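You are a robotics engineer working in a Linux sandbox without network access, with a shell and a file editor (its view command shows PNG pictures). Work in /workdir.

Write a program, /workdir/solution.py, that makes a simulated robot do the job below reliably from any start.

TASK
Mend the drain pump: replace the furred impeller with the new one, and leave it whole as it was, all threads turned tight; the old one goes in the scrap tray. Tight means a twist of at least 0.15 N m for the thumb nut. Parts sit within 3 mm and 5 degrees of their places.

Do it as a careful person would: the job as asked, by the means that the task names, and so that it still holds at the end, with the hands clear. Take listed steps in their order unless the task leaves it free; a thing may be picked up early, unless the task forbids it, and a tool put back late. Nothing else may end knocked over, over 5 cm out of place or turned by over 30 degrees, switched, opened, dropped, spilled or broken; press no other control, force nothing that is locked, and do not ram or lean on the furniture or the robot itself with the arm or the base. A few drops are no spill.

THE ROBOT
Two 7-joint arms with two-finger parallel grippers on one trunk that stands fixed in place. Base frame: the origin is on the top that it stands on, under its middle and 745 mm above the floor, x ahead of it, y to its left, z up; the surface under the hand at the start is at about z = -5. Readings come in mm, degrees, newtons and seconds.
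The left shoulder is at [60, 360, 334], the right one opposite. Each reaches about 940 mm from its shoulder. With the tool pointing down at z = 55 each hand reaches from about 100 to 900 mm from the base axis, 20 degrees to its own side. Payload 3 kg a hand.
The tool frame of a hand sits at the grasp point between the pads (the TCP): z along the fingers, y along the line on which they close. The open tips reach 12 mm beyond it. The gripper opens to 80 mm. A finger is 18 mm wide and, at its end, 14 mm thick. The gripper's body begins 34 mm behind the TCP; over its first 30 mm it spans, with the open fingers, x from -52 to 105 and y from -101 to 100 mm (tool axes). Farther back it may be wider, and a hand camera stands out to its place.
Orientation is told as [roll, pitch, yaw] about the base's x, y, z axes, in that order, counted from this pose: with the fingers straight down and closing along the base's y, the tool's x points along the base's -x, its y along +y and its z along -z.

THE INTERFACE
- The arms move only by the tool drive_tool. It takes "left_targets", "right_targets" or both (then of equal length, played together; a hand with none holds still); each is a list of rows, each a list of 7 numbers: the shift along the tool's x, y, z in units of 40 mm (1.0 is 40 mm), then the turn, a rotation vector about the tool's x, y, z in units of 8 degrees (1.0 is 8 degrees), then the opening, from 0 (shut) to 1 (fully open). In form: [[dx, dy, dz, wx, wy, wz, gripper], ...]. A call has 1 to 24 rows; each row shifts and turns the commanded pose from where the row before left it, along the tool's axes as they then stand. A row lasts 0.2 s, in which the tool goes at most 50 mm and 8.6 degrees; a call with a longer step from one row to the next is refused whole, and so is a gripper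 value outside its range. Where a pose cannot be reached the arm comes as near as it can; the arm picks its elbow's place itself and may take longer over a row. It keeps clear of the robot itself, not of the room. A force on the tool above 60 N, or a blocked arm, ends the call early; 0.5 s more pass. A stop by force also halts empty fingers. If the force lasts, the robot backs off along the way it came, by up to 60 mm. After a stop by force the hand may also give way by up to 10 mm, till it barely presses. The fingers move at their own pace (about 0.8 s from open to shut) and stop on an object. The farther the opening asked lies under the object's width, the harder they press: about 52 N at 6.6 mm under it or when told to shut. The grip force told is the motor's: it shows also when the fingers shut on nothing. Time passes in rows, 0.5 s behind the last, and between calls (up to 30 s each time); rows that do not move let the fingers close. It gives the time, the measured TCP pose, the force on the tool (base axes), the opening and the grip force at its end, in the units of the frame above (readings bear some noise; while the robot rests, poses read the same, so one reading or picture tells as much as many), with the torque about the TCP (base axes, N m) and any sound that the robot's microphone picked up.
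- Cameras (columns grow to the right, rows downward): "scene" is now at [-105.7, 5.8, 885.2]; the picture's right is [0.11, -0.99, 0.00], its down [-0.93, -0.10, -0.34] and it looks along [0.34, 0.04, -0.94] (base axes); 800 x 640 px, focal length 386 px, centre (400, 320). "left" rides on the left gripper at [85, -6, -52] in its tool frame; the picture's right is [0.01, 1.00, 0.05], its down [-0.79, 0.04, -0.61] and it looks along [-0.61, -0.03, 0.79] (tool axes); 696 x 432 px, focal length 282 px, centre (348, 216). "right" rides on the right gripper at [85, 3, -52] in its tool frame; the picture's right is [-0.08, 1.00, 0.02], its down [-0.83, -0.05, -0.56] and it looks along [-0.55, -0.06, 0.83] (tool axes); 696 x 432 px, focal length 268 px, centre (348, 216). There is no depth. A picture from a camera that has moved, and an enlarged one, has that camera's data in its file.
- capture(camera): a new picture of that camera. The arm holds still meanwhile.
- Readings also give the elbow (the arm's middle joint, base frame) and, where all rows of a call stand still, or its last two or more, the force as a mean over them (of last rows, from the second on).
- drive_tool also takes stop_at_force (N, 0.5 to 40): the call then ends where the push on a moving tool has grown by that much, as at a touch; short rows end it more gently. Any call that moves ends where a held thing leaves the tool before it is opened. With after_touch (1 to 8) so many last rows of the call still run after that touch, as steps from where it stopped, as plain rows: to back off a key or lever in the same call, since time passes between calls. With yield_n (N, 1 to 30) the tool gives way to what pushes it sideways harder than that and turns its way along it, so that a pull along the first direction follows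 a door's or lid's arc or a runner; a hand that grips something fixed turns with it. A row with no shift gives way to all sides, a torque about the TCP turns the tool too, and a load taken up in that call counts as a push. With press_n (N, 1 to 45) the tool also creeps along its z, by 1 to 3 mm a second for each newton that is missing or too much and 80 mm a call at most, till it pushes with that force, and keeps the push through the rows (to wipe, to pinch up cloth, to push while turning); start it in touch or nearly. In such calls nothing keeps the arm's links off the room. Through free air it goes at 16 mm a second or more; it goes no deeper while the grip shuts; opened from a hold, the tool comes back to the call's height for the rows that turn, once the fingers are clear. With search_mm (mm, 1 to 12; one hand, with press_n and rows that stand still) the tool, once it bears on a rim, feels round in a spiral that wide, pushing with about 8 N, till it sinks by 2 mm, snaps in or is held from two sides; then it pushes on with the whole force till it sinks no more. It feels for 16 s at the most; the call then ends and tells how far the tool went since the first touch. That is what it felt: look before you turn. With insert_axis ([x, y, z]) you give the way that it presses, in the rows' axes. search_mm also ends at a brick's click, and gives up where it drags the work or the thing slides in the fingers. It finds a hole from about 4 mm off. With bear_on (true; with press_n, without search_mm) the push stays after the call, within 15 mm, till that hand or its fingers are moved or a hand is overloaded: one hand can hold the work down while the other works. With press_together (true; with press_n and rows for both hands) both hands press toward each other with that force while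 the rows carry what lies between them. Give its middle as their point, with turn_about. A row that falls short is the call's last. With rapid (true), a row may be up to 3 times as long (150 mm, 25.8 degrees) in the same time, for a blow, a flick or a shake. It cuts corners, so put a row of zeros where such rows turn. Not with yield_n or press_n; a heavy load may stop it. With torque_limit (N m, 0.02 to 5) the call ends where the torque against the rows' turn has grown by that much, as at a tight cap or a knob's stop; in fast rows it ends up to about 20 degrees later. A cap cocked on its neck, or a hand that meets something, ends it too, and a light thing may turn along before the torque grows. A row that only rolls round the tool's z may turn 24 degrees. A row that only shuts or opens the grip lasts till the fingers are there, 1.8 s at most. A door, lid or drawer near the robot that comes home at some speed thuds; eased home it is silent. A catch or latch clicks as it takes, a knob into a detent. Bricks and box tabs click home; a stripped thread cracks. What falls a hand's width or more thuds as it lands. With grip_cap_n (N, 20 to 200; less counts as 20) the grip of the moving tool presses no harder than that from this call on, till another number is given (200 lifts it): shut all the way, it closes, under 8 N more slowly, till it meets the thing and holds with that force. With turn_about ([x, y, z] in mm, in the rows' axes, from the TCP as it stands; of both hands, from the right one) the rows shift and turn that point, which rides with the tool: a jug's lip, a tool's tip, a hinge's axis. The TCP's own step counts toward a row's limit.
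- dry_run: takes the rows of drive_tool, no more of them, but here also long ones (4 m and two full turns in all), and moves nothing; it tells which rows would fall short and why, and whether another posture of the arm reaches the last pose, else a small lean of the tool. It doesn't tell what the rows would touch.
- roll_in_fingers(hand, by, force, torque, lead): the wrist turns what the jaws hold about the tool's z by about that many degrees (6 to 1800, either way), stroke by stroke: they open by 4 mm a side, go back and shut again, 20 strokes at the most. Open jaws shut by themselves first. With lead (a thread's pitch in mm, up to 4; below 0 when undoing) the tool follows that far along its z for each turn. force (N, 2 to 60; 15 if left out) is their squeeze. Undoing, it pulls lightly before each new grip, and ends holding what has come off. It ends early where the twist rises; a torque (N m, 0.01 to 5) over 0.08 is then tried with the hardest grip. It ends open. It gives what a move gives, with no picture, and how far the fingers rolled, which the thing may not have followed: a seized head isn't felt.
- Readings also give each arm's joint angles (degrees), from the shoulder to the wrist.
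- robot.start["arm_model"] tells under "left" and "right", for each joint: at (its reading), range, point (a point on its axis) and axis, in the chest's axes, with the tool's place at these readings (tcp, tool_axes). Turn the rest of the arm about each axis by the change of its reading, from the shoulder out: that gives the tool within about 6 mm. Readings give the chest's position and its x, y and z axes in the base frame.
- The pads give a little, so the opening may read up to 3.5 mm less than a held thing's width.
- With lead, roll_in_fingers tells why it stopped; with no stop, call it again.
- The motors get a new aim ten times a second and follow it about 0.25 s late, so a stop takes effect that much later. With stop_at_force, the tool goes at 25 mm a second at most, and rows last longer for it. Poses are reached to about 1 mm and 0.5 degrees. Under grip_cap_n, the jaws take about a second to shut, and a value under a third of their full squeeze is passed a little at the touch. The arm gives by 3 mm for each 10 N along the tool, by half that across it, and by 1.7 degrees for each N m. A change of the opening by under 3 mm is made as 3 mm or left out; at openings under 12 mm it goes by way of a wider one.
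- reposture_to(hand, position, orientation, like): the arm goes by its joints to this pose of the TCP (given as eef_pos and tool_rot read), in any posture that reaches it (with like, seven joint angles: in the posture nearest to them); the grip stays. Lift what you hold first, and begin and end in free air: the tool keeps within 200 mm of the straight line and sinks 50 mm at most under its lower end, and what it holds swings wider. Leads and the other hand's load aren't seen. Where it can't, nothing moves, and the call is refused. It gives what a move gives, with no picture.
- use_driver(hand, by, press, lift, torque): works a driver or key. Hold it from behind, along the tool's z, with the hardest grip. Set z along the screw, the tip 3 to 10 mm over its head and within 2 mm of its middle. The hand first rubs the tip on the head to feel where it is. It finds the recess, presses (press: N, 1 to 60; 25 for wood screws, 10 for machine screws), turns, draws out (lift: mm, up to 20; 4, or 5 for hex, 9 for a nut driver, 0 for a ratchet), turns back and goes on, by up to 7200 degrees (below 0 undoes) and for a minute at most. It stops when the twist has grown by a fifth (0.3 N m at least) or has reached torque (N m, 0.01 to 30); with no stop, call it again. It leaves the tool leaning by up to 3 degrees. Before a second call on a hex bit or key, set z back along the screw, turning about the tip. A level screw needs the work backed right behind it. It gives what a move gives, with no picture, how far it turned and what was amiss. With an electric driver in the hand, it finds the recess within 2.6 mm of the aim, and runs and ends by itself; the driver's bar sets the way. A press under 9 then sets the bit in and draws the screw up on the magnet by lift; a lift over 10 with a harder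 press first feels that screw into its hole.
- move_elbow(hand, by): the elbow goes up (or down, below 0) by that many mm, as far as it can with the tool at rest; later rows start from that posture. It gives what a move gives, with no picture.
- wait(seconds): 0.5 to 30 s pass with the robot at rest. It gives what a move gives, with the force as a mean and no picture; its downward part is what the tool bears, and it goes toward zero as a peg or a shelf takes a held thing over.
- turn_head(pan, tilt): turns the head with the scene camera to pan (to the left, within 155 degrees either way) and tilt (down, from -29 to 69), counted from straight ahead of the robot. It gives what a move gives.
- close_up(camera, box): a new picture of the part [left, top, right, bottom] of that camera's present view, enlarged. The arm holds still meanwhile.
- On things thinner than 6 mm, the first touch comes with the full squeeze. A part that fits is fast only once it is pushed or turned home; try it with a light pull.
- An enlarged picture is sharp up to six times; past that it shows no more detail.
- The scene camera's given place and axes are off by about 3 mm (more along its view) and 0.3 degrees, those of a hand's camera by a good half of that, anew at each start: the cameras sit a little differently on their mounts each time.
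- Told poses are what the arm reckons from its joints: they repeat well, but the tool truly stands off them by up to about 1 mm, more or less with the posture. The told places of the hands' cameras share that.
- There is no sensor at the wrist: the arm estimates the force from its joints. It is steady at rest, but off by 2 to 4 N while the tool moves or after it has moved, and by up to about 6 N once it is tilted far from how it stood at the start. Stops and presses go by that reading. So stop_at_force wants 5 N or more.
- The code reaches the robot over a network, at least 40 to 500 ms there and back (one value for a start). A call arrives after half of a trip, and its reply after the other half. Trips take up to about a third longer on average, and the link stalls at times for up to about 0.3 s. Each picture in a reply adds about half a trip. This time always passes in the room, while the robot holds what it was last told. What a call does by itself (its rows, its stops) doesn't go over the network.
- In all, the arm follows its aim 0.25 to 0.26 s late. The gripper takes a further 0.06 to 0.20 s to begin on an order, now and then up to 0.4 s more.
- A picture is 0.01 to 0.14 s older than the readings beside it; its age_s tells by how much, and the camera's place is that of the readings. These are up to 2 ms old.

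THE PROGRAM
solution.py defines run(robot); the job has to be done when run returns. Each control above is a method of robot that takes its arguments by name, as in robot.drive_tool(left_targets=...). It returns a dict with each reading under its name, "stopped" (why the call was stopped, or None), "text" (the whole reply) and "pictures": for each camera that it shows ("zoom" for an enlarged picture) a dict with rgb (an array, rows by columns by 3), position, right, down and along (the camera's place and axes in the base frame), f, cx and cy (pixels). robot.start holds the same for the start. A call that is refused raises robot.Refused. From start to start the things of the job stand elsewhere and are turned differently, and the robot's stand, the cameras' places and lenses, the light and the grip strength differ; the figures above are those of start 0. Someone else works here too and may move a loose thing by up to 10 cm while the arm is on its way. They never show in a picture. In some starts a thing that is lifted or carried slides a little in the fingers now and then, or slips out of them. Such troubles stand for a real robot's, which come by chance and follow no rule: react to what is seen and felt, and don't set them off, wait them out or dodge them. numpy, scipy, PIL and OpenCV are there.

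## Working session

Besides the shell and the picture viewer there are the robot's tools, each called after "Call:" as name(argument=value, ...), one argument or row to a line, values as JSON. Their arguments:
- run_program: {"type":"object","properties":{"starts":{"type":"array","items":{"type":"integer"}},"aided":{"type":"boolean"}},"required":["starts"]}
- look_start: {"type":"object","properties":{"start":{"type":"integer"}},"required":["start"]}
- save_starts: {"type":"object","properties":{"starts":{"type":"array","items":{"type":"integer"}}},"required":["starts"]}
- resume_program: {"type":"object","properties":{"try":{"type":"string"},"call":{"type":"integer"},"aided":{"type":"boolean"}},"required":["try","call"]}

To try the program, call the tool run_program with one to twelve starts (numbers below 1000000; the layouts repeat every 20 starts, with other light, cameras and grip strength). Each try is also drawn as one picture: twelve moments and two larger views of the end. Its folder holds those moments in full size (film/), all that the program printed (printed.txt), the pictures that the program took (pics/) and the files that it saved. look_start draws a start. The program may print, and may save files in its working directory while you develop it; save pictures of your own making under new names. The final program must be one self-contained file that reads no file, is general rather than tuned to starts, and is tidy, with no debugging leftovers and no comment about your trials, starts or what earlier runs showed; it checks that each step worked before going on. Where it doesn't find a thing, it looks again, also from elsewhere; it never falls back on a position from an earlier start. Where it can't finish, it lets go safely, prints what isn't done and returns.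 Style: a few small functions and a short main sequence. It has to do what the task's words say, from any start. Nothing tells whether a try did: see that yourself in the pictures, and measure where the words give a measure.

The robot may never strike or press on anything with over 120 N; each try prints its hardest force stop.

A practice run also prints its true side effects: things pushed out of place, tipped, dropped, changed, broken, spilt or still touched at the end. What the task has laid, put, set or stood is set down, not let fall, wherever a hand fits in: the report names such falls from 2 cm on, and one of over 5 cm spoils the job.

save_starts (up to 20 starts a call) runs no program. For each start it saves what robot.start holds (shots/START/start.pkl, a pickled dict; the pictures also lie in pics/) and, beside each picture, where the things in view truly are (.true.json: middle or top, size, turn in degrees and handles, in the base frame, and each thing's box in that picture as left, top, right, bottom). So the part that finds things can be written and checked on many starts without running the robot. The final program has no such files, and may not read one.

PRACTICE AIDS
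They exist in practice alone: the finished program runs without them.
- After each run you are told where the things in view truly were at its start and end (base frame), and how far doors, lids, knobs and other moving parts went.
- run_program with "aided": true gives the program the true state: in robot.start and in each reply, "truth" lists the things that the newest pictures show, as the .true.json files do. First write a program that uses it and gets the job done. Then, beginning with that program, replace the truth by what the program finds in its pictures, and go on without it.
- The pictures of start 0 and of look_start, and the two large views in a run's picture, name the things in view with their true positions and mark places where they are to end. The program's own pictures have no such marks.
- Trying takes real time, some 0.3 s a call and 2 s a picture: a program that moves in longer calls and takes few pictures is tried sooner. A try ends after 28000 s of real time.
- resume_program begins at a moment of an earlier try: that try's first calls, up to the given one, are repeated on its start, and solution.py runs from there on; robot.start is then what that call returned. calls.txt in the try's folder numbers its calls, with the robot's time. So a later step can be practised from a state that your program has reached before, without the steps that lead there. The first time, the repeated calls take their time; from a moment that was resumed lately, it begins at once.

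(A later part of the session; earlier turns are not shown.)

```bash
cd /workdir; ls dev; cat dev/build.sh; wc -l dev/p*.py
```

```text
base.py
build.sh
core.py
debug.py
dl.sh
ed.py
g1.py
g2.py
g3.py
g4.py
geo.py
kin.py
lg.py
main.py
mock.py
mont.py
old
p1_vision.py
p2_hand.py
p3_job.py
shape.py
sl.sh
t1.py
t10.py
t11.py
t12.py
t13.py
t14.py
t15.py
t16.py
t17.py
t2.py
t3.py
t4.py
t5.py
t6.py
t7.py
t8.py
t9.py
tr.sh
vt.py
x_drop.py
x_post.py
x_press.py
x_shape.py
x_side.py
#!/bin/bash
# build.sh [final]
cd /workdir/dev; cat p1_vision.py p2_hand.py p3_job.py > main.py
if [ "$1" = final ]; then cp main.py ../solution.py; else cat main.py debug.py $1 > ../solution.py; fi
python3 -c "import sys; sys.path.insert(0,'/workdir'); import solution" && wc -l ../solution.py
  318 dev/p1_vision.py
  161 dev/p2_hand.py
  666 dev/p3_job.py
 1145 total
```

```bash
cd /workdir; cat dev/p1_vision.py
```

```text
"""Mends the drain pump: thumb nuts and housing off, impellers exchanged, housing and nuts back on.

Poses are 4 x 4 matrices in the base frame, in mm and degrees. A part's origin is the middle of its foot.
A hand's pose has its z pointing back from the fingers, so that a hand reaching down stands upright.
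"""
import itertools
from contextlib import suppress

import cv2
import numpy as np
from numpy.linalg import inv, norm
from scipy.ndimage import uniform_filter1d
from scipy.spatial.transform import Rotation


class Trouble(Exception):
    """A step did not go as it should."""


# ---------------------------------------------------------------- geometry

def frame(x=0, y=0, z=0, roll=0, pitch=0, yaw=0):
    pose = np.eye(4)
    pose[:3, :3] = Rotation.from_euler('xyz', [roll, pitch, yaw], degrees=True).as_matrix()
    pose[:3, 3] = x, y, z
    return pose


def place_of(pose):
    return pose[:3, 3]


def yaw_of(pose):
    return np.degrees(np.arctan2(-pose[0, 1], pose[1, 1]))


def tilt_of(pose):
    return np.degrees(np.arccos(np.clip(pose[2, 2], -1, 1)))


def upright(pose):
    return frame(*place_of(pose), yaw=yaw_of(pose))


def above(pose, height):
    return frame(z=height) @ pose


def carried(pose, points):
    return points @ pose[:3, :3].T + pose[:3, 3]


def lowest(pose, points):
    return carried(pose, points)[:, 2].min()


def wrapped(angle, period=360):
    return (angle + period / 2) % period - period / 2


def cheapest_first(costs_and_things):
    return [thing for _, thing in sorted(costs_and_things, key=lambda entry: entry[0])]


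def grid(*axes):
    return np.stack(np.meshgrid(*axes, indexing='ij'), -1).astype(float)


class Solid:
    """A box or a cylinder about its z, given by the pose of its middle and its half sizes."""

    def __init__(self, pose, half, is_round):
        self.pose, self.inverse = pose, inv(pose)
        self.half, self.is_round = np.maximum(half, 0.05), is_round

    def moved(self, pose):
        return Solid(pose @ self.pose, self.half, self.is_round)

    def scaled(self, size):
        return Solid(frame(*place_of(self.pose) * (size - 1)) @ self.pose, self.half * size, self.is_round)

    def edges(self, eye):
        """Pairs of close points along the edges and along the flanks that the eye sees."""
        def span(count):
            return np.linspace(-1, 1, int(count) + 2)[1:-1, None] + [0, 1e-3]

        def line(*columns):
            return np.stack(np.broadcast_arrays(*columns), -1)

        if self.is_round:
            x, y, _ = carried(self.inverse, eye) / self.half
            flanks = np.arctan2(y, x) + np.arccos(1 / max(np.hypot(x, y), 1)) * np.array([1, -1])
            rim = np.pi * span(10 + 3 * self.half[0])
            lines = [line(np.cos(rim), np.sin(rim), end) for end in (-1, 1)]
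            lines += [line(np.cos(flank), np.sin(flank), span(self.half[2])) for flank in flanks]
        else:
            lines = [np.roll(line(span(self.half[axis]), a, b), axis, -1)
                     for axis in range(3) for a in (-1, 1) for b in (-1, 1)]
        return carried(self.pose, np.concatenate(lines) * self.half)

    def hides(self, points, eye):
        start = carried(self.inverse, points) / (self.half - 0.03)
        ray = carried(self.inverse, eye) / (self.half - 0.03) - start + 1e-9
        first, last = np.sort([(-1 - start) / ray, (1 - start) / ray], axis=0)
        enter, leave = first.max(1).clip(0), last.min(1)
        start, ray = start[:, :2], ray[:, :2]
        nearest = np.clip(-(start * ray).sum(1) / (ray ** 2).sum(1), enter, leave)
        return (enter < leave) & (self.is_round * norm(start + nearest[:, None] * ray, axis=1) < 1)

    def distance(self, points):
        """How far the points are from the box about it; below zero inside."""
        excess = np.abs(carried(self.inverse, points)) - self.half
        return norm(excess.clip(0), axis=-1) + excess.max(-1).clip(max=0)


def points_of(solids):
    return np.concatenate([solid.edges(np.zeros(3))[::3, 0] for solid in solids])


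def is_clear(solids, poses, cloud, margin):
    clouds = (carried(inv(pose), cloud) for pose in poses)
    return all(solid.distance(points).min() > margin for points in clouds for solid in solids)


def cylinder(radius, low, high, **where):
    return Solid(frame(**where) @ frame(z=(low + high) / 2), (radius, radius, (high - low) / 2), True)


def box(xs, ys, zs, **where):
    return Solid(frame(**where) @ frame(*np.mean([xs, ys, zs], 1)), np.ptp([xs, ys, zs], 1) / 2, False)


# ---------------------------------------------------------------- shapes, at the pump's nominal size

STUDS = (-48, 48)
FLANGE_HEIGHT, EAR_HEIGHT, IMPELLER_GAP = 63.4, 29.5, 2.6
NUT = [cylinder(6.5, 0, 4), cylinder(3.8, 0, 2), cylinder(11.4, 5, 11.4), cylinder(10.62, 4, 12.5),
       cylinder(2.62, 6, 12.5)]
IMPELLER = [cylinder(19.2, 0, 2), cylinder(6.27, 1, 19), cylinder(4.85, 5, 20.6),
            *(box((-19.1, 19.1), (-1.17, 1.17), (2, 15.3), yaw=yaw) for yaw in (30, 90, 150))]
HOUSING = [cylinder(27.4, 0.5, EAR_HEIGHT), cylinder(12.4, EAR_HEIGHT, 49.9), cylinder(8.55, 30, 49.9),
           box((-1.9, 1.9), (-42, 42), (2.3, 27.7)),
           *(cylinder(radius, 0.5, EAR_HEIGHT, y=y) for radius in (7.7, 2.8) for y in STUDS),
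           *(cylinder(radius, 20, 54.5, z=15.4, pitch=-90) for radius in (8.7, 6))]
CLOSED_PUMP = HOUSING + [solid.moved(frame(0, y, EAR_HEIGHT)) for solid in NUT for y in STUDS]
PAD_CORNERS = np.array([(-8.75, 0, -9.6), (-8.75, 9.35, -9.6), (-8.75, 9.35, 5.5), (-8.75, 7.9, 5.5),
                        (8.75, 7.9, 5.5), (8.75, 0, 5.5)])


def fingers(gap):
    return [box(xs, side * (gap / 2 + np.array(ys)), zs) for side in (-1, 1)
            for xs, ys, zs in (((-9, 9), (0, 14), (-12.6, 8)), ((-10, 10), (6, 22), (8, 20)),
                               ((-11, 11), (12, 30), (20, 36)))]


def pad_outlines(gap):
    pads = [(PAD_CORNERS + [0, gap / 2, 0]) * [1, side, 1] for side in (-1, 1)]
    return [box(*zip(a, b)) for corners in pads for a, b in zip(corners, corners[1:])]


# ---------------------------------------------------------------- fitting shapes to pictures

def sample(image, pixels):
    return cv2.remap(image, pixels.astype('f4'), None, cv2.INTER_CUBIC)


class Picture:
    """A camera's picture, with the direction and strength of its edges."""

    def __init__(self, shot, correction=0, screens=()):
        self.eye, self.screens = np.array(shot['position']) + correction, screens
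        self.axes = np.array([shot['right'], shot['down'], shot['along']])
        self.focal, self.centre = shot['f'], np.array([shot['cx'], shot['cy']]) - 0.5
        self.rgb = np.asarray(shot['rgb'], 'f4')
        down, right = np.gradient(cv2.GaussianBlur(np.sqrt(self.rgb + 8), (0, 0), 1), axis=(0, 1))
        self.edges = np.dstack([(right ** 2 - down ** 2).sum(2), (2 * right * down).sum(2)])
        self.directions = self.edges / ((right ** 2 + down ** 2).sum(2, keepdims=True) + 0.02)

    def project(self, points):
        seen = (points - self.eye) @ self.axes.T
        return seen[..., :2] / seen[..., 2:].clip(1) * self.focal + self.centre

    def pixels_per_mm(self, point):
        return self.focal / max((point - self.eye) @ self.axes[2], 30)

    def outline(self, solids, pose):
        """The edge points in view, their normals in space, and their normals in the picture as doubled angles."""
        eye = carried(inv(pose), self.eye)
        edges = np.concatenate([solid.edges(eye) for solid in solids])
        edges = carried(pose, edges[~np.any([solid.hides(edges[:, 0], eye) for solid in solids], 0)])
        for screen in self.screens:
            shown = ~screen.hides(edges[:, 0], self.eye)
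            edges = edges[shown] if shown.sum() > 30 else edges
        normals = np.cross(edges[:, 1] - edges[:, 0], edges[:, 0] - self.eye)
        u, v = (self.project(edges[:, 1]) - self.project(edges[:, 0])).T
        doubled = 2 * np.arctan2(u, -v)
        return edges[:, 0], normals / norm(normals, axis=1)[:, None], np.c_[np.cos(doubled), np.sin(doubled)]

    def search(self, solids, guesses, reach, depth):
        """The guesses, each shifted to where it meets the edges best, the likeliest first."""
        step = max(1, reach / 12)
        across = np.arange(-reach, reach + 0.1, step)
        shifts = grid(across, across, np.linspace(-depth, depth, 1 + 2 * int(depth / 2 / step))).reshape(-1, 3)
        directions = cv2.GaussianBlur(self.directions, (0, 0), 0.5 * step * self.pixels_per_mm(place_of(guesses[0])))
        found = []
        for guess in guesses:
            points, _, doubled = self.outline(solids, guess)
            few = slice(None, None, len(points) // 150 + 1)
            scores = (sample(directions, self.project(points[few] + shifts[:, None])) * doubled[few]).sum(2).mean(1)
            found.append((-scores.max(), frame(*shifts[scores.argmax()]) @ guess))
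        return cheapest_first(found)

    def snap(self, solids, pose, reach, may_turn):
        """The pose, drawn onto the strongest edges within reach."""
        points, normals, doubled = self.outline(solids, pose)
        steps, middle = np.linspace(-reach, reach, 41), points.mean(0)
        probes = self.project(points[:, None] + steps[:, None] * normals[:, None])
        strength = np.sqrt((sample(self.edges, probes) * doubled[:, None]).sum(2).clip(0))
        strength *= np.exp(-(steps / reach) ** 2 / 2)
        offsets = steps[strength.argmax(1)]
        trust = np.minimum(strength.max(1) / 0.4, 1) * (np.abs(offsets) < reach)
        effects, change = np.c_[normals, np.cross(points - middle, normals)], np.zeros(6)
        damping = np.diag([0.02] * 3 + [10 if may_turn else 1e12] * 3)
        for _ in range(5):
            weighted = effects.T * trust / (1 + ((effects @ change - offsets) * 4 / reach) ** 2)
            change = np.linalg.solve(weighted @ effects + damping, weighted @ offsets)
        return frame(*middle + change[:3], *np.degrees(change[3:])) @ frame(*-middle) @ pose

    def fit(self, solids, pose, reach, may_turn):
        """The pose that fits the edges, and how well each point of its outline is borne out."""
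        finest = 2 / self.pixels_per_mm(place_of(pose))
        for snap_reach in np.geomspace(max(reach, finest), max(0.35, finest), 10):
            pose = self.snap(solids, pose, snap_reach, may_turn)
        points, _, doubled = self.outline(solids, pose)
        return pose, (sample(self.directions, self.project(points[None])) * doubled).sum(2)

    def match(self, solids, guesses, reach, depth=0, may_turn=True):
        """The pose near the guesses that fits best, and the share of its outline that the picture shows."""
        def best_of(poses):
            fits = [self.fit(solids, pose, max(1.2, reach / 10), may_turn) for pose in poses]
            return max(fits, key=lambda fit: np.sum(fit[1] - 0.42))

        by_tilt = {}
        for pose in self.search(solids, guesses, reach, depth):
            by_tilt.setdefault(round(tilt_of(pose) / 15), []).append(pose)
        pose, _ = best_of(pose for poses in by_tilt.values() for pose in poses[:8])
        ray = place_of(pose) - self.eye
        pose, agreement = best_of(frame(*ray * share) @ pose for share in np.linspace(-0.03, 0.03, 7))
        return pose, agreement.mean()

    def contrast(self, look, solids, pose):
        """The share of a shape's silhouette that has that look, less the share of its surroundings."""
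        inside = np.zeros(self.rgb.shape[:2], 'u1')
        for solid in solids:
            cv2.fillConvexPoly(inside, cv2.convexHull(self.project(points_of([solid.moved(pose)])).astype('i4')), 1)
        around = cv2.dilate(inside, None, iterations=int(5 * self.pixels_per_mm(place_of(pose))) + 1) - inside
        has_look = LOOKS[look](*cv2.split((self.rgb + 5) / (np.median(self.rgb) + 5))).astype('f4')
        return cv2.mean(has_look, inside)[0] - cv2.mean(has_look, around)[0]


def enlarged(robot, camera, view, point, width):
    """A new picture of so many mm about a point, which is given as the camera saw it in that view."""
    size = np.array(view.rgb.shape[1::-1])
    half = size / 2 * np.clip(width * view.pixels_per_mm(point) / size[0], 1 / 6, 1)
    middle = np.clip(view.project(point), half, size - half)
    return robot.close_up(camera=camera, box=[int(v) for v in (*middle - half, *middle + half)])['pictures']['zoom']


# ---------------------------------------------------------------- finding things by their colour

MAP = grid(np.arange(-40, 720, 2), np.arange(-600, 600, 2), 0)[:, :, 0]
LOOKS = {'red': lambda r, g, b: r > 1.9 * g,
         'blue': lambda r, g, b: g + b > 3.6 * r,
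         'brass': lambda r, g, b: (r > 1.3 * b) & (g > 1.15 * b) & (r < 1.6 * g),
         'white': lambda r, g, b: (r > 1.1) & (b > 1)}


def top_view(picture, height):
    return sample(cv2.GaussianBlur(picture.rgb, (0, 0), 0.7), picture.project(MAP + [0, 0, height])).clip(0, 255)


def patches(picture, look, height, earlier=None):
    """The outlines of whole patches on a level plane that have that look against the table, or an earlier picture."""
    rgb = top_view(picture, height)
    seen = rgb.sum(2) > 0
    table_colour = np.median(picture.rgb.reshape(-1, 3) if seen.mean() < 0.1 else rgb[seen], axis=0)
    background = top_view(earlier, height) if earlier else table_colour
    mask = (LOOKS[look](*cv2.split((rgb + 5) / (background + 5))) | ~seen).astype('u1')
    mask[:2] = mask[-2:] = mask[:, :2] = mask[:, -2:] = 1
    contours, _ = cv2.findContours(cv2.medianBlur(mask, 3), cv2.RETR_LIST, cv2.CHAIN_APPROX_SIMPLE)
    outlines = [MAP[contour[:, 0, 1], contour[:, 0, 0], :2].astype('f4') for contour in contours]
    return [outline for outline in outlines if cv2.contourArea(outline, True) > 60]


def leaflet_foot(picture):
    """The middle of the leaflet's lower edge, with y along it: a step from dark to bright of about its width."""
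    grey = np.log(picture.rgb.sum(2) + 30)
    found = []
    for yaw in range(-44, 45):
        points = carried(frame(yaw=yaw), MAP)
        levels = sample(grey, picture.project(points))
        before = np.max([np.roll(levels, shift, 0) for shift in (4, 7, 12)], 0)
        is_step = ((levels > before + 0.12) & (before > 3) & (MAP[..., 0] > 250)).astype('f4')
        narrow, wide, beyond = (uniform_filter1d(is_step, cells, mode='constant') for cells in (201, 231, 401))
        scores = uniform_filter1d(narrow + wide - beyond, 31)
        best = np.unravel_index(scores.argmax(), scores.shape)
        if scores[best] > 0.8:
            found.append((-scores[best], frame(*points[best], yaw=yaw) @ frame(x=-5)))
    return cheapest_first(found)[0] if found else None


def tray_in(picture, table):
    """The pose of the scrap tray, if the picture shows all of it."""
    for outline in patches(picture, 'red', table + 22):
        middle, sides, yaw = cv2.minAreaRect(outline)
        if np.abs(np.sort(sides) - [102, 122]).max() < 16:
            return frame(*middle, table, yaw=yaw + 90 * (sides[0] < sides[1]))
    return None
```

```bash
cd /workdir; cat dev/p2_hand.py; cat dev/debug.py; cat dev/x_drop.py
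```

```text
# ---------------------------------------------------------------- one hand

TOOL_AXES = np.array([-1, 1, -1])
GRIPPER_BODY = [box((-22, 22), (-101, 101), (34, 100)), box((-30, 30), (-60, 60), (65, 100)),
                box((-103, 53), (-20, 20), (44, 105)), box((-120, 0), (-20, 20), (58, 90)),
                box((-50, 75), (-92, 105), (100, 160)), box((-125, 125), (-125, 125), (160, 270))]
CAMERA, WRIST = np.array([-85, 0, 52]), np.array([0, 0, 210])
WRIST_MIDDLE = -45
SAFE_HEIGHT = 430
RESTING, READY = [60, -32, -50, 122, -25, 80, 20], [53, -20, 0, 127, 0, 73, 0]


class Hand:
    """An arm with its gripper and camera."""

    def __init__(self, robot, name):
        self.robot, self.name, self.reply = robot, name, robot.start
        self.side = 1 if name == 'left' else -1
        self.shoulder = np.array([60, 360 * self.side])
        self.over_bench = frame(330, 0, SAFE_HEIGHT, yaw=-50 * self.side)
        self.out_of_the_way = frame(520, 380 * self.side, SAFE_HEIGHT)
        self.aim, self.opening, self.posture = self.pose, self.gap, None
        self.first_pose, self.first_view = self.pose, Picture(robot.start['pictures'][name])
        self.camera_error = None

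    def reading(self, key):
        return self.reply[f'{self.name}_{key}']

    @property
    def pose(self):
        return frame(*self.reading('eef_pos'), *self.reading('tool_rot'))

    @property
    def gap(self):
        return self.reading('finger_gap')

    @property
    def upward_force(self):
        return self.reading('ft_force')[2]

    def bearing(self, pose):
        ahead, aside = carried(pose, WRIST)[:2] - self.shoulder
        return np.degrees(np.arctan2(aside, ahead))

    def awkwardness(self, pose):
        """A cost for a twisted or bent wrist and a folded or stretched arm; infinite near the ends of their ranges."""
        twist = wrapped(self.side * (yaw_of(pose) - self.bearing(pose)) - WRIST_MIDDLE)
        stretch = norm(carried(pose, WRIST)[:2] - self.shoulder)
        bend = norm(place_of(pose)[:2] - self.shoulder) - stretch
        if abs(twist) > 140 or stretch < 315:
            return np.inf
        return abs(twist + WRIST_MIDDLE) + 2 * max(0, 420 + 2 * max(0, bend) - stretch) + 3 * max(0, stretch - 680)

    def coordinates(self, pose):
        """Place, roll, pitch and yaw, with the yaw counted the way that the wrist can turn."""
        roll, pitch, yaw = Rotation.from_matrix(pose[:3, :3]).as_euler('xyz', degrees=True)
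        near = self.bearing(pose) + self.side * WRIST_MIDDLE
        if abs(wrapped(yaw - yaw_of(self.aim))) < 15:
            near = self.bearing(self.aim) + self.side * self.reading('joint angles')[6]
        return np.r_[place_of(pose), roll, pitch, near + wrapped(yaw - near)]

    def track(self, start, goal, step, turn=8):
        """Poses along the straight way, at most so many mm and degrees apart."""
        start, goal = self.coordinates(start), self.coordinates(goal)
        change = np.abs(goal - start)
        count = int(max(norm(change[:3]) / step, change[3:].sum() / turn)) + 2
        return [frame(*point) for point in np.linspace(start, goal, count)]

    def rows(self, track):
        steps = [inv(a) @ b for a, b in zip(track, track[1:])]
        return [np.r_[place_of(step) * TOOL_AXES / 40,
                      Rotation.from_matrix(step[:3, :3]).as_rotvec(degrees=True) * TOOL_AXES / 8,
                      min(self.opening / 80, 1)].tolist() for step in steps]

    def call(self, control, **arguments):
        try:
            return getattr(self.robot, control)(**arguments)
        except self.robot.Refused as refusal:
            raise Trouble(refusal) from refusal

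    def can_reach(self, stops):
        rows = [row for a, b in zip(stops, stops[1:]) for row in self.rows(self.track(a, b, 400, 90))]
        with suppress(Trouble):
            return self.call('dry_run', **{f'{self.name}_targets': rows})['text'].startswith('every row is in reach')
        return False

    def act(self, control, **arguments):
        """Runs one of the robot's own routines with this hand and tells why it stopped."""
        self.reply = self.call(control, hand=self.name, **arguments)
        self.aim = self.pose
        return self.reply['stopped'] or ''

    def drive(self, track, **options):
        """Follows a track; tells whether a touch that was asked for ended it."""
        self.posture = None
        self.reply = self.call('drive_tool', **{f'{self.name}_targets': self.rows(track)}, **options)
        stopped = self.reply['stopped'] or ('out of reach' if 'out of reach' in self.reply['text'] else '')
        lag = place_of(self.pose) - place_of(track[-1])
        twist = Rotation.from_matrix((inv(track[-1]) @ self.pose)[:3, :3]).as_rotvec(degrees=True)
        self.aim = self.pose if stopped else frame(*lag * 0.4) @ track[-1] @ frame(0, 0, 0, *twist * 0.4)
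        if stopped and 'as was asked' not in stopped and 'search_mm' not in options:
            raise Trouble(stopped.split(';')[0])
        return bool(stopped)

    def move(self, pose, step=35, **options):
        track = self.track(self.aim, pose, step)
        return any(self.drive(track[first:first + 25], **options) for first in range(0, len(track) - 1, 24))

    def feel_down(self, depth):
        return self.move(above(self.aim, -depth), step=2.5, stop_at_force=7)

    def feel_for_hole(self):
        self.drive([self.aim] * 14, press_n=10, search_mm=3)

    def nudge(self, rise):
        """A small step up or down that gives way sideways."""
        x, y, _ = self.reading('ft_force')
        self.drive([self.aim, frame(0.1 * x, 0.1 * y, np.clip(rise, -3, 3)) @ self.aim])
        self.aim = self.pose

    def creep(self, rise, limit):
        """Pulls or pushes step by step, then eases off; tells whether it came so far within the force limit."""
        goal, way, force = self.pose[2, 3] + rise, np.sign(rise), 0
        with suppress(Trouble):
            for _ in range(80):
                if force < limit and (goal - self.pose[2, 3]) * way > 0:
                    self.nudge(way * max(1, 0.25 * (limit - force)))
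                    force = abs(self.upward_force)
        came_through = (goal - self.pose[2, 3]) * way <= 0
        for _ in range(8):
            if self.upward_force * way < -6:
                self.nudge(0.3 * self.upward_force)
        return came_through

    def grip(self, opening):
        self.opening = opening
        self.drive([self.aim] * 2)

    def take_posture(self, pose, posture):
        if self.posture is not posture:
            self.move(above(self.aim, SAFE_HEIGHT - self.aim[2, 3]), step=45)
            self.move(pose, step=45)
            self.act('reposture_to', position=place_of(pose).tolist(), orientation=[0, 0, yaw_of(pose)], like=posture)
            self.posture = posture

    def picture(self, point, width):
        pose = self.pose
        shot = enlarged(self.robot, self.name, self.first_view, carried(self.first_pose @ inv(pose), point), width)
        if self.camera_error is None:
            return Picture(shot)
        return Picture(shot, pose[:3, :3] @ self.camera_error, [solid.moved(pose) for solid in fingers(self.gap)])

    def calibrate(self):
        """Finds where the camera truly sits from how it sees the finger pads."""
        self.grip(20)
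        pads, score = self.picture(place_of(self.pose), 130).match(pad_outlines(self.gap), [self.pose], 8, 8, False)
        if score < 0.7:
            raise Trouble(f'the {self.name} camera does not make out the fingers')
        self.camera_error = -place_of(inv(self.pose) @ pads)


# ======================= practice instrumentation (not part of the final program)
import time as _time, traceback as _tb, builtins as _bi, pickle as _pk
_S = dict(t=0, n=0, truth=[], calls=0, t0=_time.time())
def _f(v, d=1): return '[' + ' '.join(f'{x:.{d}f}' for x in np.ravel(v)) + ']'
def _p(T): return _f(place_of(T)) + f'y{yaw_of(T):.1f}t{tilt_of(T):.1f}'
def _log(*a):
    with open('log.txt', 'a') as f: _bi.print(f"{_S['calls']}|{_S['t']:.0f}", *a, file=f)
def print(*a): _log('!!', *a)
class _Spy:
    def __init__(s, r):
        s._r = r; s.start = r.start; s.Refused = r.Refused
        if not {'left', 'right'} <= set(r.start.get('pictures') or ()):
            s.start = dict(r.wait(seconds=0.5)); s.start['pictures'] = {c: r.capture(camera=c)['pictures'][c] for c in ('left', 'right')}
    def __getattr__(s, k):
        def call(**kw):
            try: r = getattr(s._r, k)(**kw)
            except s.Refused as e: _log('REFUSED', k, str(e)[:200]); raise
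            finally: _S['calls'] += 1
            _S['t'] = r.get('time_s', _S['t'])
            if k in ('close_up', 'capture'): _S['truth'] = r.get('truth') or []; return r
            if k == 'dry_run':
                if not r['text'].startswith('every'): _log('  dry', r['text'][:130].replace('\n', ' '))
                return r
            h = kw.get('hand') or ('left' if 'left_targets' in kw else 'right')
            o = {a: b for a, b in kw.items() if a in ('stop_at_force', 'press_n', 'search_mm', 'by', 'torque_limit')}
            _log('   ' if not (o or r['stopped']) else ' *', k[:5], h[0], o or '', _f(r[h + '_eef_pos']), _f(r[h + '_tool_rot']), 'F' + _f(r[h + '_ft_force'], 0),
                 'Tz', r[h + '_ft_torque'][2], 'gap', r[h + '_finger_gap'], 'j' + _f(r[h + '_joint angles'], 0), (r['stopped'] or '').split(';')[0][:70], r.get('fingers rolled', ''),
                 *[l[:200] for l in r['text'].split('\n') if 'reach' in l or 'sound' in l or 'heard' in l])
            return r
        return call
_match = Picture.match
def _m(s, solids, guesses, *a, **k):
    t = _time.time(); pose, sc = _match(s, solids, guesses, *a, **k); _S['n'] += 1
    im = s.rgb.astype('u1')[..., ::-1].copy()
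    for u, v in s.project(s.outline(solids, pose)[0]).clip(-99, 2000): cv2.circle(im, (int(u * 16), int(v * 16)), 14, (0, 255, 0), -1, cv2.LINE_AA, 4)
    cv2.putText(im, f'{sc:.2f}', (600, 24), 0, .8, (0, 255, 255), 2); cv2.imwrite(f"m{_S['n']:03d}.jpg", im)
    T = sorted([t for t in _S['truth'] if 'centre' in t], key=lambda t: norm(np.array(t['centre']) - place_of(pose) - [0, 0, 10]))[:1]
    _log(f" m{_S['n']}", _S.pop('who', len(solids)), f'{sc:.2f}', _p(pose), 'd' + _f(place_of(pose) - place_of(guesses[0])), *[f"TRUE {t['name'][:7]}{_f(t['centre'], 0)}t{t['tilt']}" for t in T])
    return pose, sc
Picture.match = _m
_con = Picture.contrast
def _c(s, *a):
    c = _con(s, *a); t = open('log.txt').read(); open('log.txt', 'w').write(t[:-1] + f' c{c:.2f}\n'); return c
Picture.contrast = _c
_sees = Bench.sees
def _se(s, part, *a, **k): _S['who'] = part.name[:7] + ('(held)' if s.held is part else ''); return _sees(s, part, *a, **k)
Bench.sees = _se
_persist = persist
def persist(bench, step, *a):
    _log('==', step.__name__, *[x.name + ' seat ' + _p(x.seat) for x in a], f'k={bench.size:.4f} table={bench.table:.1f} real={_time.time() - _S["t0"]:.0f}')
    return _persist(bench, step, *a)
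_run = run
def run(robot):
    try: _run(_Spy(robot)); _log('== END', f'real={_time.time() - _S["t0"]:.0f}')
    except Exception: _log('CRASH', _tb.format_exc()); _bi.print('CRASH', _tb.format_exc()[-300:])

# ---- practice only: let go of parts in mid-carry
_D = dict(left=0, bench=None, fit=False, d=0)
_persist2 = persist
def persist(bench, step, *a):
    if _D['bench'] is None: _D['rng'] = np.random.default_rng(int(bench.robot.start['pictures']['left']['rgb'].sum()))
    _D.update(bench=bench, left=1, fit=step.__name__.startswith('fit'), d=_D['rng'].uniform(3, 70))
    return _persist2(bench, step, *a)
_drive = Hand.drive
def _dr(s, track, **o):
    b = _D['bench']
    if b and b.held and _D['left'] and not o and len(track) > 2:
        fine = s.track(track[0], track[-1], 2, 1)
        ds = np.array([norm((place_of(p) - place_of(b.held.seat))[:2]) for p in fine])
        hit = np.flatnonzero(ds < _D['d'] if _D['fit'] else ds > _D['d'])
        if len(hit):
            _D['left'] -= 1
            _drive(s, s.track(track[0], fine[hit[0]], 35)[:25])
            s.grip(s.gap + 8); _log(' * DROP', b.held.name, _f(place_of(inv(b.pump) @ s.pose), 0)); s.grip(0)
            raise Trouble('practice drop')
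    return _drive(s, track, **o)
Hand.drive = _dr
```

```bash
cd /workdir; sed -n 1,340p dev/p3_job.py
```

```text
# ---------------------------------------------------------------- the loose parts

ROUND = 30
LEANS = (0, 13, -13, 28, -28, 40, 50, 58)
SPARE_OPENING = 11
BODY_POINTS, HAND_POINTS = points_of(GRIPPER_BODY), points_of(GRIPPER_BODY + fingers(0))


class Part:
    """A loose part: its shape, how it is gripped, where it is and where it sits in the pump.

    travel is its way along shaft or studs. Rests are the pitches and spins in which it can lie after a fall,
    perches the places about its seat where it can get caught.
    A pinch is a width and the height where it has that width, at every pinch_turn; the TCP goes grip_rise higher.
    """

    def __init__(self, name, look, size, seat):
        self.name, self.look, self.seat = name, look, seat
        self.solids = [solid.scaled(size) for solid in self.solids]
        self.pinches, self.travel = np.array(self.pinches) * size, self.travel * size
        self.points = points_of(self.solids)
        self.middle = np.array([0, 0, self.points[:, 2].max() / 2])
        self.radius = norm(self.points - self.middle, axis=1).max()
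        self.pose, self.lost_at = seat, None

    @property
    def pinch(self):
        return self.pinches[0 if self.pose is None or tilt_of(self.pose) < 120 else -1]

    @property
    def centre(self):
        return carried(self.pose, self.middle)

    def lose(self, place):
        self.pose, self.lost_at = None, place

    def height(self):
        return self.pose[2, 3] - self.seat[2, 3]

    def is_engaged(self):
        """Whether it is on its shaft or studs, all the way down or not."""
        if self.pose is None:
            return False
        x, y, z = place_of(inv(self.seat) @ self.pose)
        return np.hypot(x, y) < 3 and -3 < z < self.travel and tilt_of(self.pose) < 10

    def is_home(self):
        turned = wrapped(yaw_of(self.pose) - yaw_of(self.seat), self.symmetry)
        return self.is_engaged() and self.height() < 1.5 and abs(turned) < 45

    def seatings(self, hold):
        return [self.seat @ frame(yaw=yaw) @ hold for yaw in range(0, 360, self.symmetry)]

    def ways_to_lie(self, spot):
        poses = []
        for pitch, spin in self.rests:
            lying = frame(pitch=pitch) @ frame(*-self.middle, yaw=spin)
            lying = above(lying, -lowest(lying, self.points))
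            poses += [frame(*spot, yaw=yaw) @ lying for yaw in range(0, 360 if pitch % 180 else self.symmetry, 10)]
        return poses

    def grasps(self, leans):
        """Hand poses that pinch it on a level line, each with a cost."""
        (width, height), points = self.pinch, carried(self.pose, self.points)
        lines = [(abs(wrapped(yaw, self.pinch_turn)), self.pose @ frame(z=height, yaw=yaw)) for yaw in range(0, 360, 15)]
        for (skew, line), lean in itertools.product(lines, leans):
            grasp = above(upright(line), self.grip_rise + 2.6 * (lean != 0)) @ frame(pitch=lean)
            grasp = above(grasp, max(0, points[:, 2].min() + 1.8 - lowest(grasp, HAND_POINTS)))
            if skew < 20 and abs(line[2, 1]) < 0.4:
                if is_clear(GRIPPER_BODY + fingers(width + SPARE_OPENING), [grasp], points, 0):
                    yield 20 * skew + 4 * abs(lean) + 6000 * line[2, 1] ** 2, grasp

    def tilt_when_held(self, hold, lean):
        return tilt_of(frame(pitch=lean) @ inv(hold))

    def landings(self, hold, spots, lean):
        """Hand poses that bring it down on the spots, each with a cost."""
        hanging = frame(pitch=lean) @ inv(hold)
        x, y, _ = carried(hanging, self.middle)
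        z = min(lowest(hanging, self.points), lowest(frame(pitch=lean), HAND_POINTS))
        hand_poses = [frame(yaw=yaw) @ frame(-x, -y, -z, pitch=lean) for yaw in range(0, 360, 30)]
        return [(cost, [spot @ pose]) for cost, spot in spots for pose in hand_poses]


class Nut(Part):
    solids, symmetry, travel = NUT, ROUND, 11.5
    pinches, pinch_turn, grip_rise = [(22.4, 8.5)], 15, 6.5
    rests = [(pitch, 0) for pitch in np.linspace(0, 180, 9)]
    perches = [(0, 0, 4)]


class Impeller(Part):
    solids, symmetry, travel = IMPELLER, 60, 15.5
    pinches, pinch_turn, grip_rise = [(38.3, 8.5)], 60, 7
    rests = [(0, 0), (180, 0), *itertools.product((22, 45, 70, 98, 128, 157), (0, 20, 40))]
    perches = [(0, 0, 6), (0, 26, 0), (0, -26, 0), (36, 0, -10)]


class Housing(Part):
    solids, symmetry, travel = HOUSING, 360, 41
    pinches, pinch_turn, grip_rise = [(25.2, 44.5), (54.8, 8)], 15, 0
    rests = [(0, 0), (180, 0), *itertools.product((27, 55, 90, 138), range(15, 360, 30))]
    perches = [(0, 0, 10), (0, 55, -15), (0, -55, -15)]


# ---------------------------------------------------------------- the bench: what is where, and the ways between

LIKELY, SURE, CERTAIN = 0.5, 0.58, 0.74
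HOVER = frame(z=35)
LEAFLET = box((0, 1), (-232, 232), (0, 350), pitch=36)
TRAY = box((-60, 60), (-50, 50), (0, 25))
STATOR = box((-26, 53), (-26, 26), (-58, -10))
MOTOR = [box((-56, 56), (-71, 71), (-FLANGE_HEIGHT, -58)), STATOR, cylinder(28, -10, 0),
         box((-7, 7), (-56, 56), (-6, 0)), *(cylinder(2.3, 0, 41, y=y) for y in STUDS)]
HEAD_POST = box((-60, 95), (-45, 45), (45, 140))


def likeness(pose, other):
    marks = np.array([WRIST, (40, 0, 0)])
    return max(0, 120 - norm(carried(pose, marks) - carried(other, marks)))


class Bench:
    """Knows where things are, and moves the hands among them."""

    def __init__(self, robot):
        self.robot, self.hands = robot, [Hand(robot, 'right'), Hand(robot, 'left')]
        self.hand = self.main_hand = self.hands[0]
        self.held = self.hold = self.pump = self.tray = self.leaflet = self.first_overview = None
        self.table, self.size, self.scene_error = 0, 1, np.zeros(3)
        self.parts, self.chosen, self.shunned = [], [], []

    def others(self, but):
        return [part for part in self.parts if part not in (but, self.held) and part.pose is not None]

    def solids(self, but=None):
        things = [(self.pump, [solid.scaled(self.size) for solid in MOTOR]), (self.tray, [TRAY])]
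        things += [(part.pose, part.solids) for part in self.others(but)]
        return [solid.moved(pose) for pose, solids in things for solid in solids]

    def obstacles(self, but=None):
        sheet = grid(0, np.linspace(-1, 1, 40), np.linspace(-1, 1, 30)).reshape(-1, 3) * LEAFLET.half
        return np.concatenate([carried(self.leaflet @ LEAFLET.pose, sheet), points_of(self.solids(but))])

    def moving_solids(self):
        load = [solid.moved(inv(self.hold)) for solid in self.held.solids] if self.held else []
        return GRIPPER_BODY + fingers(self.hand.gap) + load

    def route(self, start, goal):
        """Up, across at the least height that clears everything, and down."""
        if np.abs(self.hand.coordinates(goal) - self.hand.coordinates(start))[[0, 1, 3, 4, 5]].max() < 5:
            return [goal]
        solids, cloud = self.moving_solids(), self.obstacles()
        for level in np.arange(self.table + 60 - points_of(solids)[:, 2].min(), SAFE_HEIGHT, 20):
            up, down = (above(pose, max(0, level - pose[2, 3])) for pose in (start, goal))
            if is_clear(solids, self.hand.track(up, down, 20), cloud, 18):
                break
        return [up] * int(level > start[2, 3]) + [down] * int(level > goal[2, 3]) + [goal]

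    def travel(self, goal):
        """Follows the route, feeling its way where that passes close to something."""
        for pose in self.route(self.hand.aim, goal):
            solids, track = self.moving_solids(), self.hand.track(self.hand.aim, pose, 20)[1:]
            if is_clear(solids, track, self.obstacles(), 12) and lowest(pose, points_of(solids)) > self.table + 12:
                self.hand.move(pose, step=15)
            elif self.hand.move(pose, step=4, stop_at_force=10):
                raise Trouble('the hand met something on its way')

    def withdraw(self):
        if self.parts and self.hand.posture is None:
            self.travel(self.hand.over_bench)

    def rest(self):
        """Takes the arms out of each other's way and out of the head's view."""
        self.withdraw()
        for hand in self.hands:
            hand.take_posture(hand.out_of_the_way, RESTING)

    def get_ready(self):
        """Brings the hand over the bench, with the elbow up."""
        self.withdraw()
        self.hand.take_posture(self.hand.over_bench, READY)

    def use(self, hand):
        if hand is not self.hand:
            self.rest()
            self.hand = hand
        if hand.posture is RESTING or (abs(hand.reading('joint angles')[2]) > 40 and not self.held):
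            self.get_ready()
        if hand.camera_error is None:
            hand.calibrate()

    def can_visit(self, poses):
        """Whether the arm gets to the poses with some play, and away again; if need be by way of its ready posture."""
        stops = [self.hand.aim]
        for pose in poses:
            stops += self.route(stops[-1], pose @ HOVER) + [pose, frame(x=-10) @ pose @ HOVER]
        if self.hand.can_reach(stops + self.route(stops[-1], self.hand.over_bench)):
            return True
        if self.hand.posture is READY:
            return False
        self.get_ready()
        return self.can_visit(poses)

    def blindness(self, point, pose):
        """A cost for how much about a point is hidden from the camera of a hand in that pose."""
        screens = [solid for solid in self.solids() + [HEAD_POST] if solid.distance(point) > 6]
        around = point + grid((-7, 0, 7), (-7, 0, 7), 0).reshape(-1, 3)
        is_hidden = np.any([screen.hides(around, carried(pose, CAMERA)) for screen in screens], 0)
        return 1500 * is_hidden.mean() * (point[2] < self.table + 20)

    def choose(self, options, part=None, hands=None, margins=(14, 3)):
        """The handiest of the options, each a cost and some hand poses, that a hand can reach with room to spare."""
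        def roomy(hand, margin):
            costs = [cost + sum(map(hand.awkwardness, poses)) + 200 * (hand is not self.main_hand)
                     + sum(3 * likeness(poses[0], pose) for pose in self.shunned) for cost, poses in options]
            for index in np.argsort(costs)[:np.isfinite(costs).sum()]:
                poses = options[index][1]
                way = poses + [above(pose @ HOVER, rise) for pose in poses for rise in (-15, 15, 45)]
                tip_margin = min(1.5, margin) if part else margin
                if is_clear(tips, way, cloud, tip_margin) and is_clear(GRIPPER_BODY, way, cloud, margin):
                    yield costs[index], poses

        options, cloud = list(options), self.obstacles(but=part)
        gaps = [(self.hand.gap if self.held else part.pinch[0]) + SPARE_OPENING] if part else [0, 40, 80]
        tips = [solid for gap in gaps for solid in fingers(gap)]
        hands = [self.hand] if self.held else hands or self.hands
        for margin in margins:
            for hand in sorted(hands, key=lambda hand: next(roomy(hand, margin), [np.inf])[0]):
                for _, self.chosen in itertools.islice(roomy(hand, margin), 120):
                    self.use(hand)
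                    if self.can_visit(self.chosen):
                        return self.chosen[0]
        return None

    def free_spots(self, part):
        """Poses on the table where the part can lie; the nearer to its seat and the roomier, the cheaper."""
        cloud = self.obstacles(but=part)
        room = np.maximum(part.radius + 30, (1.5 * cloud[:, 2]).clip(0, 90))
        room_to_tumble = 130 * (tilt_of(part.pose) > 60)
        keep_off = [(np.zeros(2), 200), (self.hands[0].shoulder, 370), (self.hands[1].shoulder, 240)]
        if isinstance(part, Housing):
            keep_off += [(place_of(thing)[:2], 135) for thing in [self.tray, self.parts[-1].pose] if thing is not None]
        for spot in grid(np.arange(190, 560, 30), np.arange(-390, 450, 30)).reshape(-1, 2):
            gaps = norm(spot - cloud[:, :2], axis=1)
            lack = max(0, (room - gaps).max(), *(distance - norm(spot - middle) for middle, distance in keep_off))
            if gaps.min() > part.radius + 5 and lack < 50:
                lack += max(0, room_to_tumble - gaps.min())
                yield norm(spot - place_of(part.seat)[:2]) + 10 * lack, frame(*spot, self.table)

    def tray_spots(self):
        return [(3 * np.hypot(x, y), self.tray @ frame(x, y, 4)) for x in (0, -22, 22) for y in (0, -15, 15)]

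    # ------------------------------------------------------------ looking

    def overview(self, pan=0, point=(290, 0, 0), width=1150):
        self.rest()
        self.robot.turn_head(pan=pan, tilt=66)
        view = Picture(self.robot.capture(camera='scene')['pictures']['scene'])
        return Picture(enlarged(self.robot, 'scene', view, np.array(point), width), self.scene_error)

    def spots(self, picture, look, height, radius):
        """The middles of the patches with that look, off the leaflet; those most like a disc of that size first."""
        sheet, found = LEAFLET.moved(self.leaflet @ frame(x=25)), []
        for outline in patches(picture, look, height, self.first_overview if look == 'white' else None):
            middle, reach = cv2.minEnclosingCircle(outline)
            spot, radii = np.r_[middle, height], np.array([reach, np.sqrt(cv2.contourArea(outline) / np.pi)])
            if reach < radius + 50 and not sheet.hides((2 * spot - picture.eye)[None], picture.eye)[0]:
                found.append((norm(radii - radius), spot))
        return cheapest_first(found)

    def survey(self):
        """Finds leaflet, tray and pump from the head."""
        for pan in (0, 20, -20):
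            picture = self.overview(pan)
            self.leaflet, self.tray = leaflet_foot(picture), tray_in(picture, self.table)
            if self.leaflet is None or self.tray is None:
                continue
            for a, b in itertools.combinations(self.spots(picture, 'brass', 100, 11), 2):
                if 55 < norm(a - b) < 115:
                    middle = (a + b) / 2 - [0, 0, 42]
                    guesses = [frame(*middle, yaw=yaw) for yaw in range(0, 360, 6)]
                    pump, score = self.overview(pan, middle, 250).match(CLOSED_PUMP, guesses, 24, 24)
                    ray = place_of(pump) - picture.eye
                    self.pump = frame(*ray * (middle[2] - pump[2, 3]) / ray[2]) @ upright(pump)
                    if score > 0.45:
                        return
        raise Trouble('the head camera does not show pump, tray and leaflet')

    def measure_pump(self):
        """Two views from the hand give the pump's place and size, and with them the table's height."""
        eyes, rays, poses = [], [], [self.pump]
        middle = place_of(self.pump) + [-10, 0, 25]
        self.use(self.main_hand)
        self.hand.grip(80)
        for aside in (-50, 50):
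            self.travel(frame(*middle + [10, aside, 85], yaw=10))
            picture = self.hand.picture(middle, 230)
            pose, score = picture.match(CLOSED_PUMP, [self.pump @ frame(yaw=yaw) for yaw in range(0, 360, 4)], 24, 16)
            if score < SURE:
                raise Trouble('the hand camera does not make out the pump')
            eyes.append(picture.eye)
            rays.append(place_of(pose) - picture.eye)
            poses.append(pose)
        self.size = norm(eyes[0] - eyes[1]) / norm(rays[0] - rays[1])
        is_outvoted = (inv(pose) @ sum(poses))[0, 0] < 0
        pump = frame(*np.mean(eyes, 0) + self.size * np.mean(rays, 0), yaw=yaw_of(pose) + 180 * is_outvoted)
        shift = place_of(pump) - place_of(self.pump)
        self.pump, self.table = pump, pump[2, 3] - FLANGE_HEIGHT * self.size
        self.scene_error = shift
        self.tray, self.leaflet = (frame(*shift[:2], self.table) @ pose for pose in (self.tray, self.leaflet))

    def view_from_above(self, point, heights=(65, 100, 150)):
        """Brings the hand's camera over a point; tells whether that could be done."""
        views = [(2 * (height + back), frame(*point, yaw=yaw) @ frame(-back, 0, height))
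                 for height in heights for back in (0, 60) for yaw in range(0, 360, 30)]
        view = self.choose(((cost + self.blindness(point, view), [view]) for cost, view in views), margins=[14])
        if view is not None:
            self.travel(view)
            self.hand.grip(0 if self.held else 80)
        return view is not None

    def sees(self, part, guesses, reach, depth, sure=SURE, least_contrast=-1):
        """Takes a close picture of the part; notes its pose if edges and colour show it near one of the guesses."""
        picture = self.hand.picture(carried(guesses[0], part.middle), 3.2 * (part.radius + reach) + 15)
        pose, score = picture.match(part.solids, guesses, reach, depth)
        contrast = picture.contrast(part.look, part.solids, pose)
        is_seen = score + 0.4 * max(0, contrast - 0.6) > sure and contrast >= least_contrast
        if is_seen:
            part.pose = pose @ frame(yaw=yaw_of(inv(pose) @ guesses[0]) * (part.symmetry == ROUND))
        return is_seen

    def check(self, part):
        if not self.sees(part, [part.pose], 8, 8, LIKELY) and not self.blindness(part.centre, self.hand.pose):
            raise Trouble(f'the {part.name} is not where it should be')

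    def confirms(self, part):
        """Whether a new picture shows the part about where it is thought to be, whichever way it is turned."""
```

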